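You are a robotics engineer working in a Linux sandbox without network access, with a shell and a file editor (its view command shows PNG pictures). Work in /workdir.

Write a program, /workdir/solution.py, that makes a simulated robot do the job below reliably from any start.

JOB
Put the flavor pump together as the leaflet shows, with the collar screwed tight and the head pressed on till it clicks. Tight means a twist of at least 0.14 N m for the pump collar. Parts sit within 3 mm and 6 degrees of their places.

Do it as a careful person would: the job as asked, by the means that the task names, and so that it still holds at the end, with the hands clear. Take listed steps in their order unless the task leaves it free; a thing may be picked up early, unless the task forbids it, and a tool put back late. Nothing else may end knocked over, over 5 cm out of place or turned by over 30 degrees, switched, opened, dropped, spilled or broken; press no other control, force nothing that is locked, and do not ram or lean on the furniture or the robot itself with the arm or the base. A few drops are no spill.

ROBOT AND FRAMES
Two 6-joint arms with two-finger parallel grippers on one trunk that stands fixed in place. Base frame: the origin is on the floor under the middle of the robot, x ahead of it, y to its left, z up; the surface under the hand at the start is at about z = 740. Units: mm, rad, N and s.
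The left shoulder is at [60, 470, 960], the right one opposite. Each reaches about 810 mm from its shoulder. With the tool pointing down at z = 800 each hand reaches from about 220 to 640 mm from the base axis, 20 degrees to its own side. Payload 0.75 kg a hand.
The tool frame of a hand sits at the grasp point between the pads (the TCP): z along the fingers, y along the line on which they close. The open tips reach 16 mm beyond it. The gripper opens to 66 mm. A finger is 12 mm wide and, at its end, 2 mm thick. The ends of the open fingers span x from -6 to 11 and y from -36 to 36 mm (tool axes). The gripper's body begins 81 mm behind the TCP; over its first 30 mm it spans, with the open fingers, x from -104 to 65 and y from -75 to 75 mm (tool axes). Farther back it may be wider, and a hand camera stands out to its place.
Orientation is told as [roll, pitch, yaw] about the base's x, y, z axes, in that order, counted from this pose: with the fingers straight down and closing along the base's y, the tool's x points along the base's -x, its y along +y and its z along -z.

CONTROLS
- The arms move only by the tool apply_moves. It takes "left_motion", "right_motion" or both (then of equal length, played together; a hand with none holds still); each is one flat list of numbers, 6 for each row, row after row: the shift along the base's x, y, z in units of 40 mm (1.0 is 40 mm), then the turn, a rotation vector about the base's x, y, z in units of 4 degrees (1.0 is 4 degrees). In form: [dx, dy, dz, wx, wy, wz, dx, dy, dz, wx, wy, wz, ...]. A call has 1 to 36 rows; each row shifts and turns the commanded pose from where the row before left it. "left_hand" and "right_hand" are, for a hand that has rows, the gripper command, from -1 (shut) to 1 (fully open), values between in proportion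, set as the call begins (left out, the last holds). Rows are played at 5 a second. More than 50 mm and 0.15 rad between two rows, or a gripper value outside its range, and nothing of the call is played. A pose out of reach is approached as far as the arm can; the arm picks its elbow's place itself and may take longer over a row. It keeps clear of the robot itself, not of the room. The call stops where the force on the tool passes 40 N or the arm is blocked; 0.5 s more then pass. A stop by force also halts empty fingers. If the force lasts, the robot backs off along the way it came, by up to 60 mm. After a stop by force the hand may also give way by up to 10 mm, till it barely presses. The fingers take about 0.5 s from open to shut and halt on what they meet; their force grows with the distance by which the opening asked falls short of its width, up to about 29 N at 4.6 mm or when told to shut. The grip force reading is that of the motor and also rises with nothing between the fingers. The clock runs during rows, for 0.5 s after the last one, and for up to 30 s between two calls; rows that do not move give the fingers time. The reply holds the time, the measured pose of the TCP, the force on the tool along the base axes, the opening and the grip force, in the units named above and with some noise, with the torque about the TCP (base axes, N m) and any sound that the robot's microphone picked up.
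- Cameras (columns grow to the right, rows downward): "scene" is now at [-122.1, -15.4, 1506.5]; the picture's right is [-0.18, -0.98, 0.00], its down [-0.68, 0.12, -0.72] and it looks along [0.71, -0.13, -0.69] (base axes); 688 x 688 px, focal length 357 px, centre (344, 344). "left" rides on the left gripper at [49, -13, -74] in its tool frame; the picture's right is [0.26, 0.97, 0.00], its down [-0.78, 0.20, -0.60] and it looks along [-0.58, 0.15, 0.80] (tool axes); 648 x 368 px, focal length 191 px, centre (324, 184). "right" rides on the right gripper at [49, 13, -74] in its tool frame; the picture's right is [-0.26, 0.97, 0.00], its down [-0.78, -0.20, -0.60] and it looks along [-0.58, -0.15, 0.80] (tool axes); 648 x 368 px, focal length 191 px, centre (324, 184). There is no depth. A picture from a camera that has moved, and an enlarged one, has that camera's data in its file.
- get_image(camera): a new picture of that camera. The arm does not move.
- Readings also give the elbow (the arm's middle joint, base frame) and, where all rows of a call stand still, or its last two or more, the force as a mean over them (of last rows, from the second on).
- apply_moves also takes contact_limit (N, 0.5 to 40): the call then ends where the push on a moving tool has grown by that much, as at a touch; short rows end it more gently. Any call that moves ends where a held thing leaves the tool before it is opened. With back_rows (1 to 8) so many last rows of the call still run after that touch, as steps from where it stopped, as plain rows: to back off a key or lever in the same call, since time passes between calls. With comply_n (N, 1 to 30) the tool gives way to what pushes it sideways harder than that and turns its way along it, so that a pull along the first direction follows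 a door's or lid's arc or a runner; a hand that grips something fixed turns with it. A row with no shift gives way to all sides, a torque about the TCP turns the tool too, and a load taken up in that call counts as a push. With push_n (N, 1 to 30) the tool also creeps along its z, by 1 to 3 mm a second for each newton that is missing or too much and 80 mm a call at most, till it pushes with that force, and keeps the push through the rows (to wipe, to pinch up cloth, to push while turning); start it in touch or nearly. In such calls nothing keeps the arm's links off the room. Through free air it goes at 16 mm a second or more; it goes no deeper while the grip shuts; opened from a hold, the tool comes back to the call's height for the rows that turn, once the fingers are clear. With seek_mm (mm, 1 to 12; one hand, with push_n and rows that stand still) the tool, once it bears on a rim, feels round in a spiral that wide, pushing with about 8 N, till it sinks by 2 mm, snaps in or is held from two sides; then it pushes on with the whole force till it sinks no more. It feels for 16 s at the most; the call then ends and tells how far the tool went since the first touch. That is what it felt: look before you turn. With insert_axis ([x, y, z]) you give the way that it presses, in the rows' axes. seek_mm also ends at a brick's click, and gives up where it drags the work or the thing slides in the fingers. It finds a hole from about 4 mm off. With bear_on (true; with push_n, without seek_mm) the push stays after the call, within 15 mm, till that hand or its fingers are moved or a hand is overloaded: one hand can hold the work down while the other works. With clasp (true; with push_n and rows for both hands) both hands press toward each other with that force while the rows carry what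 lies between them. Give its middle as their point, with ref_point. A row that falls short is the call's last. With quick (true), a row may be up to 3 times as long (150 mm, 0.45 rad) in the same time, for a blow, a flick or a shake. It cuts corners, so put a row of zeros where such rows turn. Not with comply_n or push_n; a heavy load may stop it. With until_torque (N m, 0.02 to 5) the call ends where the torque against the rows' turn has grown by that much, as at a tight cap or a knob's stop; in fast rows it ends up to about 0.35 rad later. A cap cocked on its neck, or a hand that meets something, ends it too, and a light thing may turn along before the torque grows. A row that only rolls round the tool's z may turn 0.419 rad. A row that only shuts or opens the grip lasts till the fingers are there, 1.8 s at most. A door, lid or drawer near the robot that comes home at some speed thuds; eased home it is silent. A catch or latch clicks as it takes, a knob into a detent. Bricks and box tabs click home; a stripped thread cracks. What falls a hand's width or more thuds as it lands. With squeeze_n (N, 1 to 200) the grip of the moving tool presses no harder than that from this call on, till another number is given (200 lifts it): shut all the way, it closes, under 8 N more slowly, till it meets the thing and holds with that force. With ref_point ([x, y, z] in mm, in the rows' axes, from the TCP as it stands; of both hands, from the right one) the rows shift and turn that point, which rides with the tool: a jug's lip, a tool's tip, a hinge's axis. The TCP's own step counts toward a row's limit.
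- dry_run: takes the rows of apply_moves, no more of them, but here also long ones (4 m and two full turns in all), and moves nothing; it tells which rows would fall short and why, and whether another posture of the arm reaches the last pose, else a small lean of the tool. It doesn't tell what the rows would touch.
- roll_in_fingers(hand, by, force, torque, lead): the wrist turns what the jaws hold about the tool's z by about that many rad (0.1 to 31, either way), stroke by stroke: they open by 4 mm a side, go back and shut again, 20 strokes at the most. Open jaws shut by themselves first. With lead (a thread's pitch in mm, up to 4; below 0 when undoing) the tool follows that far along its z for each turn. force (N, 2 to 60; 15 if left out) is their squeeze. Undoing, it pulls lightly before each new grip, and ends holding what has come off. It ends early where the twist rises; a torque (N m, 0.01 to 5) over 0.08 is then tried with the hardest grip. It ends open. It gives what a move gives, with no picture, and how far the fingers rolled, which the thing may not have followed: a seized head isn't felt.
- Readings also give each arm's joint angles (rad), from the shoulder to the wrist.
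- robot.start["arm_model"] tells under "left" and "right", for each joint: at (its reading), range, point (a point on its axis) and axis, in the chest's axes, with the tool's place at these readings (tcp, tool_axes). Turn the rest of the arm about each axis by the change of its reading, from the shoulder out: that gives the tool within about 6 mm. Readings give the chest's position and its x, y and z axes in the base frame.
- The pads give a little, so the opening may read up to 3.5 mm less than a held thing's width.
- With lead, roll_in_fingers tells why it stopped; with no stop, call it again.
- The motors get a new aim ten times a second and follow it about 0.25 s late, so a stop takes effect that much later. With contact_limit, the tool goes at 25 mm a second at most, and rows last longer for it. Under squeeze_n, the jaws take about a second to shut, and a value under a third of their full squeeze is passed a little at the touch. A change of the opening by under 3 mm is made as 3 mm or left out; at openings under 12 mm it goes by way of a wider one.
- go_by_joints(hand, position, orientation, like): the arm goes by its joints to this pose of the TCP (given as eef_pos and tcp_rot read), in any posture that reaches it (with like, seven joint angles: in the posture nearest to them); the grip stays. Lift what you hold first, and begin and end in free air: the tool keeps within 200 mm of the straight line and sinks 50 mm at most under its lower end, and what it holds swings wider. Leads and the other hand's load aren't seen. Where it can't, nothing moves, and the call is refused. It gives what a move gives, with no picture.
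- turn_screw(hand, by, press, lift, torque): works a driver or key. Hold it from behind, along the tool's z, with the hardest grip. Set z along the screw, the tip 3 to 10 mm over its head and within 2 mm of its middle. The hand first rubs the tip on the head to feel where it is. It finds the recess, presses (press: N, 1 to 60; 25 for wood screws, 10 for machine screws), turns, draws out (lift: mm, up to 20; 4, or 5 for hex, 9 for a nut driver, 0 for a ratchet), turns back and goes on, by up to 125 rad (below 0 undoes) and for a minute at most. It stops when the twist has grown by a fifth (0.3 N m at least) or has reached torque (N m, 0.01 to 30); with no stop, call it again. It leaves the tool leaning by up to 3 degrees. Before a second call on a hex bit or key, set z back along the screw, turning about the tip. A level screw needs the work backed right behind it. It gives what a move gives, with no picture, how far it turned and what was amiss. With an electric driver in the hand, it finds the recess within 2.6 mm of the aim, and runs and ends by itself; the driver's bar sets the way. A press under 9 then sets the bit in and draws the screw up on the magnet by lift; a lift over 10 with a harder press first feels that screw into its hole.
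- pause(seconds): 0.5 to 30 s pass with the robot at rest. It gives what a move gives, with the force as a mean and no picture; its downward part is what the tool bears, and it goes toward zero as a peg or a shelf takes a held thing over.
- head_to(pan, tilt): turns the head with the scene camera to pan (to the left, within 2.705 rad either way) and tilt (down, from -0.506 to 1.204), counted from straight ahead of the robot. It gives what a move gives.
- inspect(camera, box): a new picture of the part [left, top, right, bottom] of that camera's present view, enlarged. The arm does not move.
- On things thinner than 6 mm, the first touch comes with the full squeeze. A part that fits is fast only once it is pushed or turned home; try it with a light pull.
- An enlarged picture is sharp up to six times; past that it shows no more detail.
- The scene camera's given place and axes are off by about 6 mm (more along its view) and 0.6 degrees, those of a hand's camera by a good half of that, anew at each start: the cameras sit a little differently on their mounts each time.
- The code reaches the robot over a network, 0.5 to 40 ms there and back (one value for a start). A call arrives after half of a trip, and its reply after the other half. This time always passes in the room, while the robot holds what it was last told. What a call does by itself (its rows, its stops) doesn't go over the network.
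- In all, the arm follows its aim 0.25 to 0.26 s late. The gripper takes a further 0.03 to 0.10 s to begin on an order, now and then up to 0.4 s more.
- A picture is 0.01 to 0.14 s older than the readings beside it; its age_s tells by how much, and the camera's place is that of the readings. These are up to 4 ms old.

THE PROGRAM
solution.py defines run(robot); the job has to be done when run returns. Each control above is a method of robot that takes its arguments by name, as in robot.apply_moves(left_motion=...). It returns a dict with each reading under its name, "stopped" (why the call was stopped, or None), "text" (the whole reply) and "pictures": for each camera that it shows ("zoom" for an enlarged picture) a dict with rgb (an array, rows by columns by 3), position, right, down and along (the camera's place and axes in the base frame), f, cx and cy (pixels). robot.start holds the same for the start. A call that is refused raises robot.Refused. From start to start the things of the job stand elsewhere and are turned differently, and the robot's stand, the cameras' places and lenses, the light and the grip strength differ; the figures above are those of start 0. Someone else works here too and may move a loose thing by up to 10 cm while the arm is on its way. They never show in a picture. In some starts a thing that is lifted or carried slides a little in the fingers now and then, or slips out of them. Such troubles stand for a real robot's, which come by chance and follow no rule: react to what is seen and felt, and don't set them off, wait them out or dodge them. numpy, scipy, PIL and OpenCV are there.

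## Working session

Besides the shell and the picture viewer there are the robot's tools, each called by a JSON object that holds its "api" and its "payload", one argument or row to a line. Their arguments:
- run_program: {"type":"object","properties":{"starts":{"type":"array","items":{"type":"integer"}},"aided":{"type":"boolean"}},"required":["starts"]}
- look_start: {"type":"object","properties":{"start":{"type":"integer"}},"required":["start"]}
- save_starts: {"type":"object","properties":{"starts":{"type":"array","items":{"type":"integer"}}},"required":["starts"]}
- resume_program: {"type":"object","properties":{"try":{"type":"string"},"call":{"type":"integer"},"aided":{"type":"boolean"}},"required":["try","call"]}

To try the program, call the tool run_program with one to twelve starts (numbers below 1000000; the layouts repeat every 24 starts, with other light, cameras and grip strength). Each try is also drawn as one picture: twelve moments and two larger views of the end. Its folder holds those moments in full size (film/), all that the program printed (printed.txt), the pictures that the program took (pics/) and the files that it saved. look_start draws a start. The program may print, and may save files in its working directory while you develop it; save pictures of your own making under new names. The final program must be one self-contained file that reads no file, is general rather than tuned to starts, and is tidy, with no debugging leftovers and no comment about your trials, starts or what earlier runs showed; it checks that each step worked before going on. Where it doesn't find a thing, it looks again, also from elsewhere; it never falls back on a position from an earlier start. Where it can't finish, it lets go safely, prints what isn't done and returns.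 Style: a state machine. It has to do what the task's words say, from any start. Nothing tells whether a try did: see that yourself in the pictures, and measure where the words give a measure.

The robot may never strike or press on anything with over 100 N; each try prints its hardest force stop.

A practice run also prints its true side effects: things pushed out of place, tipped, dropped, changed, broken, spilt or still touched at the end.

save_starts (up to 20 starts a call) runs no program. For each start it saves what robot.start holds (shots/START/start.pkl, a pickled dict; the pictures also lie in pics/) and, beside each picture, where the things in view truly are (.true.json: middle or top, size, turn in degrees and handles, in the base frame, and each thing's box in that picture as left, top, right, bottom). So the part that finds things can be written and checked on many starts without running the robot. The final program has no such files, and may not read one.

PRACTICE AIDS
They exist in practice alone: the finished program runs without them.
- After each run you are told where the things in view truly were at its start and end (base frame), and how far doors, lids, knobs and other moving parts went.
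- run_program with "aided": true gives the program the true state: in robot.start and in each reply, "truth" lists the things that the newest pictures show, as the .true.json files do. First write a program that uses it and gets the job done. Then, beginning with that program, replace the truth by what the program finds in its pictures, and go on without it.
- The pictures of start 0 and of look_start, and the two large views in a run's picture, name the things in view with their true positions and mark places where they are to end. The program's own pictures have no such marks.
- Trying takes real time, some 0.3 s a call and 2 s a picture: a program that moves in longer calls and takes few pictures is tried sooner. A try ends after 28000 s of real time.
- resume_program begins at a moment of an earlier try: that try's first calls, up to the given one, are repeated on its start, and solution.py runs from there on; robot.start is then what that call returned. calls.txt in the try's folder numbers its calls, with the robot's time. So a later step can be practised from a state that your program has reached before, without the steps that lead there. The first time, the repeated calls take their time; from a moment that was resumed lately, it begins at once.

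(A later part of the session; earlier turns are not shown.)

```bash
cd /workdir; ls dev runs | head -80; wc -l dev/*.py
```

```text
dev:
arm.py
arm0.py
build.py
cell.py
dbg.py
eyes.py
fitstand.py
kin.py
mini.py
mont.py
plot.py
shapes.py
util.py
vis.py
world.py
x10.py
x11.py
x12.py
x13.py
xlog.py

runs:
002_start0
004_start0
005_start0
006_start0
006_start1
006_start6
007_start0
008_start0
008_start1
009_start0
010_start0
011_start0
012_start1
013_start0
014_start0
  201 dev/arm.py
   58 dev/arm0.py
    9 dev/build.py
  164 dev/cell.py
   64 dev/dbg.py
  108 dev/eyes.py
   43 dev/fitstand.py
   95 dev/kin.py
   31 dev/mini.py
   17 dev/mont.py
   17 dev/plot.py
   21 dev/shapes.py
   24 dev/util.py
  315 dev/vis.py
  141 dev/world.py
   26 dev/x10.py
   18 dev/x11.py
   29 dev/x12.py
   43 dev/x13.py
   71 dev/xlog.py
 1495 total
```

```bash
cd /workdir/dev; cat kin.py arm.py
```

```text
import numpy as np
from scipy.spatial.transform import Rotation

UP = np.array([0.0, 0.0, 1.0])
TOOL_DOWN = np.diag([-1.0, 1.0, -1.0])


def turn(vector):
    return Rotation.from_rotvec(vector).as_matrix()


def turn_of(matrix):
    return Rotation.from_matrix(matrix).as_rotvec()


def about(axis, angle):
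    c, s = np.cos(angle), np.sin(angle)
    i, j = (axis + 1) % 3, (axis + 2) % 3
    m = np.eye(3)
    m[i, i], m[i, j], m[j, i], m[j, j] = c, -s, s, c
    return m


def pose(point, axes=None):
    m = np.eye(4)
    m[:3, 3] = point
    if axes is not None:
        m[:3, :3] = axes
    return m


def inv(m):
    return pose(-m[:3, :3].T @ m[:3, 3], m[:3, :3].T)


def apply(m, points):
    return np.asarray(points) @ m[:3, :3].T + m[:3, 3]


def wrap(angle, period=2 * np.pi):
    return (angle + period / 2) % period - period / 2


def tool_axes(yaw, tilt):
    """Fingers leaning from straight down by tilt towards the heading yaw, closing level."""
    return about(2, yaw) @ about(1, -tilt) @ TOOL_DOWN


class Kinematics:
    """Waist, shoulder, elbow and a ball wrist; joint angles as read, without the unused third."""

    def __init__(self, model, chest):
        points, at = np.array(model["point"]), model["at"]
        self.shoulder = points[1] + chest
        self.upper = np.linalg.norm(points[3] - points[1])
        self.fore = np.linalg.norm(points[5] - points[3])
        self.hand = np.linalg.norm(model["tcp"] - points[5])
        self.crook = np.arccos((points[3] - points[1])[2] / self.upper) - at[1]
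        self.side = np.sign(model["axis"][0][2])
        self.limits = np.delete(np.array(model["range"]), 2, axis=0)

    def chain(self, q):
        """Tool pose, and a point on and the direction of each joint's axis."""
        s = self.side
        waist = about(2, s * q[0])
        elbow = self.shoulder + waist @ about(1, q[1] + self.crook) @ UP * self.upper
        fore = waist @ about(1, q[1] + q[2])
        wrist = elbow + fore[:, 2] * self.fore
        rolled = fore @ about(2, s * q[3])
        axes = rolled @ about(1, q[4]) @ about(2, s * q[5])
        points = np.array([self.shoulder, self.shoulder, elbow, wrist, wrist, wrist])
        lines = np.array([s * UP, waist[:, 1], waist[:, 1], s * fore[:, 2], rolled[:, 1], s * axes[:, 2]])
        return pose(wrist + axes[:, 2] * self.hand, axes), points, lines

    def forward(self, q):
        return self.chain(q)[0]

    def inverse(self, tool, near=None):
        """Joint angles for a tool pose (the wrist posture nearest to near), or None."""
        s = self.side
        d = tool[:3, 3] - tool[:3, 2] * self.hand - self.shoulder
        span = np.linalg.norm(d)
        bend = (span ** 2 - self.upper ** 2 - self.fore ** 2) / (2 * self.upper * self.fore)
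        if abs(bend) >= 1:
            return None
        bend = np.arccos(bend)
        heading = np.arctan2(d[1], d[0])
        lean = np.arccos(d[2] / span) - np.arctan2(self.fore * np.sin(bend), self.upper + self.fore * np.cos(bend))
        m = (about(2, heading) @ about(1, lean + bend)).T @ tool[:3, :3]
        pitch = np.arccos(np.clip(m[2, 2], -1, 1))
        a, b = np.arctan2(m[1, 2], m[0, 2]), np.arctan2(m[2, 1], -m[2, 0])
        arm = [s * heading, lean - self.crook, bend + self.crook]
        options = np.array([arm + [s * a, pitch, s * b], arm + [s * wrap(a + np.pi), -pitch, s * wrap(b + np.pi)]])
        near = np.zeros(6) if near is None else near
        return options[np.argmin(np.abs(options - near)[:, [3, 5]].sum(1))]
TOOL_SHIFT = pose([0.9, 0.4, -2.2])
FRICTION = np.array([2.0, 0, 2.0, 0, 0, 0]) * 1e-3
SLACK = np.array([0.3, 0.3, 1.5, 0.015, 0.015, 0.015])


def between(a, b):
    """Shift and rotation vector, in base axes, that take pose a to pose b."""
    return np.append(b[:3, 3] - a[:3, 3], turn_of(b[:3, :3] @ a[:3, :3].T))


def shifted(m, shift):
    return pose(m[:3, 3] + shift, m[:3, :3])


def jacobian(point, points, lines):
    return np.vstack([np.cross(lines, point - points).T, lines.T])


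class Link:
    """The robot, with its newest readings."""

    def __init__(self, robot):
        self.robot, self.readings = robot, dict(robot.start)

    def __call__(self, control, **arguments):
        reply = getattr(self.robot, control)(**arguments)
        self.readings.update(reply)
        return reply


class Arm:
    """One arm. Poses are true poses: the readings corrected by the joints' offsets."""

    def __init__(self, link, side):
        self.link, self.side = link, side
        self.kin = Kinematics(link.readings["arm_model"][side], np.round(link.readings["chest position"]))
        self.offsets = np.zeros(6)
        self.lag = np.zeros(6)
        self.sag = {1: -0.007, -1: -0.040}
        self.way = np.zeros(6)
        self.aim = self.joints()

    def reading(self, name):
        return self.link.readings[f"{self.side}_{name}"]

    def read_pose(self):
        return pose(self.reading("eef_pos"), Rotation.from_euler("xyz", self.reading("tcp_rot")).as_matrix() @ TOOL_DOWN)

    def joints(self):
        """Joint readings, sharpened by the finer reading of the tool's place."""
        q = np.delete(self.reading("joint angles"), 2)
        tool, points, lines = self.kin.chain(q)
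        weights = np.repeat([1 / 150, 1.0], 3)
        slopes = jacobian(tool[:3, 3], points, lines) * weights[:, None]
        miss = between(tool, self.read_pose()) * weights
        return q + np.linalg.solve(slopes.T @ slopes + 0.02 * np.eye(6), slopes.T @ miss)

    def tool(self, q=None):
        return self.kin.forward((self.joints() if q is None else q) + self.offsets) @ TOOL_SHIFT

    def solve(self, tool, near=None):
        q = self.kin.inverse(tool @ inv(TOOL_SHIFT), None if near is None else near + self.offsets)
        return None if q is None else q - self.offsets

    def lever(self, q):
        """How far the wrist is out from the shoulder, in units of its usual reach."""
        return np.hypot(*(self.kin.chain(q)[1][3] - self.kin.shoulder)[:2]) / 550

    def lead(self, q, way):
        """The aim that holds the joints at q when they have come the given way."""
        aim = q + self.lag + way * FRICTION
        aim[1] = q[1] + np.interp(way[1], [-1, 1], [self.sag[-1], self.sag[1]]) * self.lever(q)
        return aim

    def learn(self, before):
        """Takes the joints' lag behind their aim from a move through free air."""
        q = self.joints()
        self.lag = self.aim - q - self.way * FRICTION
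        if abs(self.way[1]) == 1:
            way = int(self.way[1])
            sag = (self.aim[1] - q[1]) / self.lever(q)
            if (q[1] - before[1]) * way > 0.003 or (sag - self.sag[way]) * way > 0:
                self.sag[way] += 0.7 * (sag - self.sag[way])

    def push(self):
        """The upward force on the tool, as the shoulder feels it."""
        tool, points, lines = self.kin.chain(self.joints())
        slope = jacobian(tool[:3, 3], points, lines)[:, 1]
        return slope @ np.append(self.reading("wrist_force"), 1000 * np.array(self.reading("torque"))) / slope[2]

    def play(self, aims, **options):
        """Sends joint aims as rows; False where the robot stopped short."""
        for first in range(0, len(aims), 36):
            batch = list(aims[first:first + 36])
            poses = [self.kin.forward(q) for q in [self.aim] + batch]
            rows = np.array([between(a, b) for a, b in zip(poses, poses[1:])]) / np.repeat([40, np.radians(4)], 3)
            reply = self.link("apply_moves", **{f"{self.side}_motion": rows.ravel().tolist()}, **options)
            if reply["stopped"]:
                self.aim, self.way = self.joints(), np.zeros(6)
                return False
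            self.aim = batch[-1]
            if np.abs(self.aim - self.joints())[3] > 1.5:
                self.aim = self.kin.inverse(poses[-1], self.joints())
        return True

    def follow(self, path, speed=1.0, **options):
        """Runs through joint postures in even rows, leading each joint by its sag and its friction."""
        aims, last = [self.aim], self.joints()
        for q in path:
            self.way = np.clip(self.way + (q - last) / 0.003, -1, 1)
            aims += [self.lead(last + 0.1 * (q - last), self.way), self.lead(q, self.way)]
            last = q
        aims = np.array(aims)
        places = np.array([self.kin.forward(q)[:3, 3] for q in aims])
        turns = np.abs(np.diff(aims, axis=0))
        lengths = np.maximum.reduce([np.linalg.norm(np.diff(places, axis=0), axis=1) / 25,
                                     turns.max(1) / 0.07, turns.sum(1) / 0.14, np.full(len(turns), 1e-6)])
        marks = np.append(0, np.cumsum(lengths)) / speed
        times = np.linspace(0, marks[-1], int(marks[-1]) + 2)[1:]
        rows = np.column_stack([np.interp(times, marks, column) for column in aims.T])
        return self.play([*rows, rows[-1]], **options)

    def line(self, start, goal, near):
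        """Postures along a straight line, or None where it leaves the reach."""
        way = between(start, goal)
        count = int(max(np.linalg.norm(way[:3]) / 10, np.linalg.norm(way[3:]) / 0.05)) + 1
        path = []
        for t in np.linspace(0, 1, count + 1)[1:]:
            near = self.solve(pose(start[:3, 3] + t * way[:3], turn(t * way[3:]) @ start[:3, :3]), near)
            if near is None:
                return None
            path.append(near)
        return path

    def slide(self, goal, speed=0.4, **options):
        path = self.line(self.tool(), goal, self.joints())
        return path is not None and self.follow(path, speed, **options)

    def park(self):
        """Eases the shoulder to the middle of its friction, where it doesn't creep."""
        if self.way[1]:
            self.way[1] = 0
            aim = self.aim.copy()
            aim[1] = self.lead(self.joints(), self.way)[1]
            self.play([aim, aim])

    def miss(self, goal, point):
        return between(self.tool() @ pose(point), goal @ pose(point))

    def jog(self, move, point, resting=(), **options):
        """A small move of a point of the tool, made without the resting joints."""
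        q = self.joints()
        slopes = jacobian(apply(self.tool(q), point), *self.kin.chain(q + self.offsets)[1:]) / SLACK[:, None]
        slopes[:, list(resting)] = 0
        step = np.linalg.solve(slopes.T @ slopes + np.eye(6) / 0.03 ** 2, slopes.T @ (move / SLACK))
        way = np.where(np.abs(step) > 2e-4, np.sign(step), self.way * (np.arange(6) != 1))
        aim = self.aim + step + (way - self.way) * FRICTION
        if way[1] != self.way[1]:
            aim[1] = self.lead(q + step, way * 0.85)[1]
        self.way = way
        return self.play([aim, aim], **options)

    def settle(self, goal, point=(0, 0, 0), level=0.5, height=1.2, rounds=14):
        """Brings a point of the tool to where it is in the pose goal, in free air."""
        for _ in range(rounds):
            miss, before = self.miss(goal, point), self.joints()
            off, turned = np.hypot(*miss[:2]), np.abs(miss[3:]).max()
            TRACE.append([0, *miss[:3], self.push(), self.way[1], 1e3 * (self.aim - before)[1], 1e3 * self.sag[1], 1e3 * self.sag[-1], self.lever(before)])
            if off < level and abs(miss[2]) < height and turned < 0.015:
                return True
            resting = [0] * int(off < 1.5 and turned < 0.02) + [1] * int(abs(miss[2]) < height)
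            gain = 0.55 if off < 1.5 else 0.85
            if not self.jog(miss * [gain, gain, 0.85, 0.4, 0.4, 0.4], point, resting):
                break
            self.learn(before)
        return False

    def sink(self, goal, point=(0, 0, 0), steer=0.0, force=3.5, stride=2.0):
        """Lowers a point of the tool to where it is in goal, or till it presses with force.

        It is steered for the first steer mm. Returns the height that is left.
        """
        top = -self.miss(goal, point)[2]
        for _ in range(int(top / stride) + 15):
            miss = self.miss(goal, point)
            TRACE.append([1, *miss[:3], self.push(), self.way[1], 1e3 * (self.aim - self.joints())[1], *self.reading("wrist_force")])
            if miss[2] > -0.7 or self.push() > force:
                break
            steered = top + miss[2] < steer
            drop = min(stride if steered else 1.5 * stride, max(-miss[2], 1.5))
            if not self.jog(np.array([*miss[:2] * 0.5 * steered, -drop, 0, 0, 0]), point):
                break
        return -self.miss(goal, point)[2]

    def gap(self):
        return self.reading("finger_gap")

    def grip(self, gap, **options):
        self.park()
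        self.play([self.aim] * 5, **{f"{self.side}_hand": float(np.clip(gap / 33 - 1, -1, 1))}, **options)
        return self.gap()
```

```bash
cd /workdir/dev; cat vis.py shapes.py
```

```text
import cv2


def unit(vectors):
    return vectors / np.maximum(np.linalg.norm(vectors, axis=-1, keepdims=True), 1e-9)


def nudge(x):
    """Small rigid motion: three shifts and a rotation vector."""
    return pose(x[:3], turn(x[3:6]))


class Loft:
    """Body swept along z. Its section is a core rectangle grown by the profile's radius."""

    def __init__(self, profile, rims=(), core=(0, 0), at=(0, 0, 0), axes=None, sides=True):
        self.profile = np.array(profile, float)
        self.rims = [self.profile[i] for i in rims]
        self.core = np.array(core, float)
        self.frame = pose(at, axes)
        self.sides = sides

    def holds(self, points, margin):
        p = apply(inv(self.frame), points)
        radius, z = self.profile.T
        out = np.maximum(np.abs(p[..., :2]) - self.core, 0)
        return ((p[..., 2] > z[0] + margin) & (p[..., 2] < z[-1] - margin)
                & (np.hypot(out[..., 0], out[..., 1]) < np.interp(p[..., 2], z, radius) - margin))

    def distance(self, points):
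        p = apply(inv(self.frame), points)
        radius, z = self.profile.T
        out = np.maximum(np.abs(p[..., :2]) - self.core, 0)
        beside = np.hypot(out[..., 0], out[..., 1]) - np.interp(p[..., 2], z, radius)
        beyond = np.maximum(z[0] - p[..., 2], p[..., 2] - z[-1])
        return np.hypot(np.maximum(beside, 0), np.maximum(beyond, 0)) + np.minimum(np.maximum(beside, beyond), 0)

    def skin(self, step):
        radius, z = self.profile.T
        levels = np.linspace(z[0], z[-1], int((z[-1] - z[0]) / step) + 2)
        return apply(self.frame, np.vstack([self.rim(np.interp(h, z, radius), h, step)[0] for h in levels]))

    def rim(self, radius, z, step):
        count = 4 * int(np.ceil(max(np.pi * radius / 2 / step, 2)))
        a = (np.arange(count) + 0.5) * 2 * np.pi / count
        out = np.column_stack([np.cos(a), np.sin(a)])
        points, normals = [out * radius + np.sign(out) * self.core], [out]
        for k in (0, 1):
            count = int(2 * self.core[1 - k] / step)
            run = ((np.arange(count) + 0.5) / max(count, 1) * 2 - 1) * self.core[1 - k]
            for s in (-1, 1):
                out = np.tile(np.eye(2)[k] * s, (count, 1))
                points.append(out * (self.core[k] + radius) + np.outer(run, np.eye(2)[1 - k]))
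                normals.append(out)
        points, normals = np.vstack(points), np.vstack(normals)
        return (np.column_stack([points, np.full(len(points), z)]),
                np.column_stack([-normals[:, 1], normals[:, 0], np.zeros(len(points))]))

    def flanks(self, eye, step):
        for (r0, z0), (r1, z1) in zip(self.profile[:-1], self.profile[1:]):
            count = int(np.hypot(r1 - r0, z1 - z0) / step + 0.5)
            if z1 - z0 < 0.2 or not count:
                continue
            t = (np.arange(count) + 0.5) / count
            for corner in {(sx * self.core[0], sy * self.core[1]) for sx in (-1, 1) for sy in (-1, 1)}:
                d = eye[:2] - corner
                cosine = (r0 + (r1 - r0) / (z1 - z0) * (eye[2] - z0)) / max(np.hypot(*d), 1e-6)
                for s in (-1, 1) if abs(cosine) < 1 else ():
                    a = np.arctan2(d[1], d[0]) + s * np.arccos(cosine)
                    out = np.array([np.cos(a), np.sin(a)])
                    if (out * corner >= 0).all():
                        way = np.append(out * (r1 - r0), z1 - z0)
                        yield (np.append(corner + out * r0, z0) + np.outer(t, way),
                               np.tile(way / np.linalg.norm(way), (count, 1)))

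    def edges(self, eye, step):
        found = [self.rim(r, z, step) for r, z in self.rims]
        if self.sides:
            found += self.flanks(apply(inv(self.frame), eye), step)
        return [(apply(self.frame, p), t @ self.frame[:3, :3].T) for p, t in found]


class Coil(Loft):
    """Right-handed spring; its wire has the given heights at whole and part turns."""

    def __init__(self, radius, wire, turns, heights):
        super().__init__([(radius + wire, heights[0] - wire), (radius + wire, heights[-1] + wire)])
        self.radius, self.wire, self.turns, self.heights = radius, wire, turns, heights

    def edges(self, eye, step):
        u = np.arange(0, self.turns[-1], max(step, 1.0) * 1.5 / (2 * np.pi * self.radius))
        a = 2 * np.pi * u
        middle = np.column_stack([self.radius * np.cos(a), self.radius * np.sin(a), np.interp(u, self.turns, self.heights)])
        tangents = unit(np.gradient(middle, axis=0))
        out = unit(np.cross(tangents, eye - middle)) * self.wire
        return [(middle + out, tangents), (middle - out, tangents)]


class Sphere(Loft):
    def __init__(self, radius):
        a = np.linspace(0, np.pi, 9)
        super().__init__(np.column_stack([np.sin(a), 1 - np.cos(a)]) * radius)
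        self.radius = radius

    def edges(self, eye, step):
        way = eye - UP * self.radius
        axes = np.linalg.svd(way[None])[2][[1, 2, 0]].T
        points, tangents = self.rim(self.radius * (1 + 0.5 * self.radius ** 2 / (way @ way)), 0, step)
        return [(points @ axes.T + UP * self.radius, tangents @ axes.T)]


class Shape:
    def __init__(self, solids, hollows=(), clear=False):
        self.solids, self.hollows, self.clear = solids, hollows, clear
        self.skin = np.vstack([solid.skin(8) for solid in solids])
        self.middle = (self.skin.min(0) + self.skin.max(0)) / 2
        self.radius = np.linalg.norm(self.skin - self.middle, axis=1).max()

    def distance(self, points):
        return np.min([solid.distance(points) for solid in self.solids], axis=0)

    def holds(self, points, margin=0.0):
        inside = np.any([s.holds(points, margin) for s in self.solids], axis=0)
        for hollow in self.hollows:
            inside &= ~hollow.holds(points, -margin - 0.01)
        return inside

    def hides(self, points, eye, margin=0.25):
        ways = eye - points
        lengths = np.linalg.norm(ways, axis=1)[:, None]
        steps = np.minimum(np.cumsum(np.linspace(0.7, 6.0, 70)), lengths) / lengths
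        return self.holds(points[:, None] + steps[..., None] * ways[:, None], margin).any(1)

    def edges(self, eye, step):
        found = [e for loft in [*self.solids, *self.hollows] for e in loft.edges(eye, step)]
        points, tangents = np.vstack([p for p, _ in found]), np.vstack([t for _, t in found])
        seen = np.ones(len(points), bool) if isinstance(self.solids[0], Coil) else ~self.hides(points, eye)
        return points[seen], tangents[seen]


class Picture:
    def __init__(self, data):
        self.rgb = data["rgb"]
        self.f, self.centre = data["f"], np.array([data["cx"], data["cy"]]) - 0.5
        u, _, vt = np.linalg.svd(np.array([data["right"], data["down"], data["along"]]).T)
        self.pose = pose(data["position"], u @ vt)
        self.size = np.array(self.rgb.shape[1::-1])
        self.blocked = np.zeros(self.rgb.shape[:2], np.uint8)
        r, g, b = np.moveaxis(np.log(self.rgb.astype(np.float32) + 25), 2, 0)
        self.tone = cv2.GaussianBlur(np.dstack([(r + g + b) / 3, r - g, g - b]), (0, 0), 0.8)
        self.maps = {}

    def pixels(self, points):
        """Pixels of points given in the camera's frame."""
        return self.centre + self.f * points[..., :2] / np.maximum(points[..., 2:], 1.0)

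    def sample(self, pixels, image=None):
        pixels = pixels.astype(np.float32)
        return cv2.remap(self.tone if image is None else image, pixels[..., 0], pixels[..., 1],
                         cv2.INTER_LINEAR, borderMode=cv2.BORDER_REPLICATE)

    def outline(self, shape, frame, screens=(), spacing=6.0):
        """Edge points of a shape at frame in the camera that no screen hides: points, pixels, normals."""
        eye = inv(frame)[:3, 3]
        points, tangents = shape.edges(eye, spacing * max(np.linalg.norm(eye), 60) / self.f)
        seen = apply(frame, points)
        pixels = self.pixels(seen)
        run = self.pixels(apply(frame, points + 0.05 * tangents)) - pixels
        length = np.linalg.norm(run, axis=1)
        keep = (seen[:, 2] > 15) & (pixels > 3).all(1) & (pixels < self.size - 4).all(1)
        keep &= length * seen[:, 2] > 0.01 * self.f
        index = np.round(pixels[keep]).astype(int)
        keep[keep] = self.blocked[index[:, 1], index[:, 0]] == 0
        for screen, place in screens:
            middle, ways = apply(place, screen.middle), unit(seen)
            near = keep & (np.linalg.norm(middle - ways * (ways @ middle)[:, None], axis=1) < screen.radius)
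            if near.any():
                keep[near] = ~screen.hides(apply(inv(place), seen[near]), inv(place)[:3, 3])
        return points[keep], pixels[keep], (run[keep] / length[keep, None]) @ [[0, 1], [-1, 0]]

    def steps_across(self, pixels, normals, reach):
        """Edges on each point's normal: their offsets and their weights from 0 to 1."""
        offsets = np.arange(-reach - 2, reach + 3, dtype=float)
        line = pixels[:, None] + offsets[:, None] * normals[:, None]
        along = normals @ [[0, 1], [-1, 0]]
        strips = [self.sample(line + k * along[:, None]) for k in (-2.5, -1.2, 0, 1.2, 2.5)]
        profile = np.mean(strips, axis=0)
        across = np.linalg.norm(profile[:, 2:] - profile[:, :-2], axis=2) / 2
        askew = np.linalg.norm(strips[4] - strips[0], axis=2)[:, 2:-2] / 5
        low, mid, high = across[:, :-2], across[:, 1:-1], across[:, 2:]
        peak = (mid > low) & (mid >= high)
        shift = np.where(peak, 0.5 * (low - high) / np.minimum(low - 2 * mid + high, -1e-9), 0)
        return offsets[2:-2] + shift, peak * mid ** 2 / (mid ** 2 + 0.012 ** 2 + 8 * askew ** 2)

    def edge_maps(self, blur):
        """How much each pixel looks like an edge, for twelve directions of the normal."""
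        if blur in self.maps:
            return self.maps[blur]
        tone = cv2.GaussianBlur(self.tone, (0, 0), 0.6 * blur)
        gx, gy = (cv2.Sobel(tone, cv2.CV_32F, *d) / 8 for d in ((1, 0), (0, 1)))
        xx, xy, yy = (gx * gx).sum(2), (gx * gy).sum(2), (gy * gy).sum(2)
        maps = self.maps[blur] = []
        for a in np.arange(12) * np.pi / 12:
            c, s = np.float32(np.cos(a)), np.float32(np.sin(a))
            across = c * c * xx + 2 * c * s * xy + s * s * yy
            m = across / (across + 10 * (xx + yy - across) + (0.008 / blur) ** 2)
            maps.append(cv2.GaussianBlur(m, (0, 0), 0.7 * blur))
        return maps


def sweep(picture, outlines, reach, blur=1.5):
    """Slides outlines over a picture: (score, index of the outline, shift) of each, best first."""
    maps = [np.pad(m, reach + 1, constant_values=0.1) for m in picture.edge_maps(blur)]
    found, n = [], 2 * reach + 1
    for index, (pixels, normals) in enumerate(outlines):
        if len(pixels) < 8:
            continue
        total = np.zeros((n, n), np.float32)
        bins = np.round(np.arctan2(normals[:, 1], normals[:, 0]) * 12 / np.pi).astype(int) % 12
        for (u, v), k in zip(np.round(pixels).astype(int) + 1, bins):
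            total += maps[k][v:v + n, u:u + n]
        v, u = np.unravel_index(total.argmax(), total.shape)
        found.append((total[v, u] / len(pixels), index, np.array([u - reach, v - reach], float)))
    return sorted(found, key=lambda f: -f[0])


def linearise(sightings, spread, z):
    """For each sighting: its picture, outline and how the outline's pixels move with z."""
    moved = [sightings((z + 1e-3 * e) * spread) for e in np.eye(len(z))]
    for k, (picture, shape, frame, *screens) in enumerate(sightings(z * spread)):
        points, pixels, normals = picture.outline(shape, frame, *screens)
        slopes = np.stack([picture.pixels(apply(m[k][2], points)) - pixels for m in moved], axis=2) / 1e-3
        scale = picture.f / max(apply(frame, points)[:, 2].mean(), 20) if len(points) else 1.0
        yield picture, pixels, normals, slopes, scale


def catch(sightings, spread):
    """A first guess for fit: each outline is slid over its picture as far as the prior allows."""
    seen = []
    for picture, pixels, normals, slopes, scale in linearise(sightings, spread, np.zeros(len(spread))):
        if len(pixels) >= 12:
            slope = slopes.mean(0)
            reach = int(np.clip(2.5 * np.linalg.norm(slope, axis=1).max(), 3, 110))
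            _, _, shift = sweep(picture, [(pixels, normals)], reach, float(np.clip(np.round(0.4 * scale), 1, 4)))[0]
            seen.append((slope / (0.5 * scale + 1), shift / (0.5 * scale + 1)))
    z, weights = np.zeros(len(spread)), np.ones(len(seen))
    for _ in range(5 if seen else 0):
        info = np.eye(len(z)) + sum(w * s.T @ s for w, (s, _) in zip(weights, seen))
        z = np.linalg.solve(info, sum(w * s.T @ d for w, (s, d) in zip(weights, seen)))
        weights = [1 / (1 + np.sum((s @ z - d) ** 2) / 2) for s, d in seen]
    return z * spread


def fit(sightings, spread, start=None, widths=(5, 3, 2, 1.2, 0.8)):
    """Moves outlines onto the pictures' edges.

    sightings(x) lists (picture, shape, frame in the camera, screens if any) for parameters x, whose
    prior is a zero-mean Gaussian of the given spread. Returns x, its information matrix and, for each
    sighting, the share of its outline that found an edge (NaN where too little of it is in view).
    """
    spread = np.asarray(spread, float)
    z = np.zeros(len(spread)) if start is None else start / spread
    for width in widths:
        blocks = [(np.einsum("ik,ikj->ij", normals, slopes), *picture.steps_across(pixels, normals, int(3 * width + 2)))
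                  if len(pixels) >= 8 else None
                  for picture, pixels, normals, slopes, _ in linearise(sightings, spread, z)]
        step = np.zeros(len(z))
        for _ in range(6):
            info, pull, shares = np.eye(len(z)), -z.copy(), []
            for block in blocks:
                if block is None:
                    shares.append(np.nan)
                    continue
                slopes, offsets, weights = block
                near = weights * np.exp(-0.5 * ((offsets - (slopes @ step)[:, None]) / width) ** 2)
                shares.append(near.max(1).mean())
                near = near / (near.sum(1, keepdims=True) + 0.15) / (4 * width ** 2)
                info += (slopes.T * near.sum(1)) @ slopes
                pull += slopes.T @ (near * offsets).sum(1)
            step = np.linalg.solve(info, pull)
        z = z + step
    return z * spread, info / np.outer(spread, spread), np.array(shares)


class Fingers:
    """The straight edges by which the fingers show in their own hand's camera."""

    LINES = [((3.6, 0.1, 16.3), (-1.0, -0.1, 15.9), 4),
             ((-2.7, 0.1, 14.0), (-22.5, 5.65, -40.3), 24),
             ((7.05, 1.94, 17.3), (13.8, 15.0, -14.4), 20)]
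    HULLS = [[(5, 0, 17), (-2.5, 0, 16.5), (5, 2, 17), (-26, 6, -47), (-22, 24, -47), (17, 6, -37), (17, 23, -37)],
             [(x, y, z) for x, z in ((16, -36), (22, -41), (26, -50), (22, -58), (17, -70), (-29, -57), (-26, -47))
              for y in (6.5, 28.5)]]

    def __init__(self, gap):
        self.gap = gap

    def spread(self, points):
        points = np.asarray(points, float) + [0, self.gap / 2, 0]
        return points, points * [1, -1, 1]

    def edges(self, eye, step):
        runs = [p for a, b, count in self.LINES for p in self.spread(np.linspace(a, b, count))]
        return np.vstack(runs), np.vstack([np.gradient(p, axis=0) / np.linalg.norm(p[1] - p[0]) for p in runs])

    def block(self, picture, frame, margin=1.2):
        for hull in self.HULLS:
            for points in self.spread(hull):
                block_hull(picture, apply(frame, points), margin * picture.f / np.linalg.norm(frame[:3, 3]))


def block_hull(picture, points, margin):
    hull = cv2.convexHull(np.clip(picture.pixels(points), -3e4, 3e4).astype(np.int32))
    cv2.fillConvexPoly(picture.blocked, hull, 1)
    cv2.polylines(picture.blocked, [hull], True, 1, int(2 * margin + 1))
TABLE = 740.0

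STAND = Shape([Loft([(12, 0), (12, 30)], rims=[1], core=(43, 73), sides=False)],
              [Loft([(4, 8), (4, 30)], rims=[1], core=(25.5, 25.5), at=(0, 42.5, 0), sides=False),
               Loft([(21.5, 20), (21.5, 30)], rims=[1], at=(0, -34.7, 0), sides=False)])
BLOCK = Shape([Loft([(6, 0), (6, 34)], rims=[0, 1], core=(89, 24))])
JAR = Shape([Loft([(6, 0), (6, 83)], rims=[0, 1], core=(22, 22)), Loft([(17.3, 83), (17.3, 105)], rims=[1])],
            [Loft([(14.2, 80), (14.2, 105)], rims=[1], sides=False)], clear=True)
BARREL = Shape([Loft([(4, 0), (4, 29), (12.5, 37.3), (12.5, 110)], rims=[2, 3]), Loft([(17.5, 94), (17.5, 97)], rims=[0, 1])],
               [Loft([(9.3, 40), (9.3, 109), (10.4, 110)], rims=[1], sides=False)], clear=True)
BALL = Shape([Sphere(6.0)])
SPRING = Shape([Loft([(8.8, 0), (8.8, 37.6)], rims=[0, 1])], clear=True)
PLUNGER = Shape([Loft([(9, 0), (9, 13)], rims=[0, 1]), Loft([(5, 13), (5, 73), (4, 74)], rims=[2])])
COLLAR = Shape([Loft([(22.4, 0), (22.4, 34)], rims=[0, 1])],
               [Loft([(5.55, 0), (5.55, 33), (6.6, 34)], rims=[1, 2], sides=False)])
RING = Shape([Loft([(11, 0), (11, 14)], rims=[0, 1])],
             [Loft([(5.4, 0), (5.4, 13), (6.45, 14)], rims=[1, 2], sides=False)])
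CUP = Shape([Loft([(19.5, 0), (23.5, 51.3)], rims=[0, 1])], [Loft([(18.5, 1), (22.4, 51.3)], rims=[1], sides=False)])
HEAD = Shape([Loft([(13.7, 0), (13.7, 14), (14.6, 14.1), (17, 25.8), (14, 28)], rims=[0, 3, 4]),
              Loft([(3.55, 17), (3.55, 66)], at=(0, 0, 20.5), axes=about(0, np.pi / 2 + 0.03)),
              Loft([(3.55, 0), (3.55, 9)], rims=[0], at=(0, -77, 0))])
```

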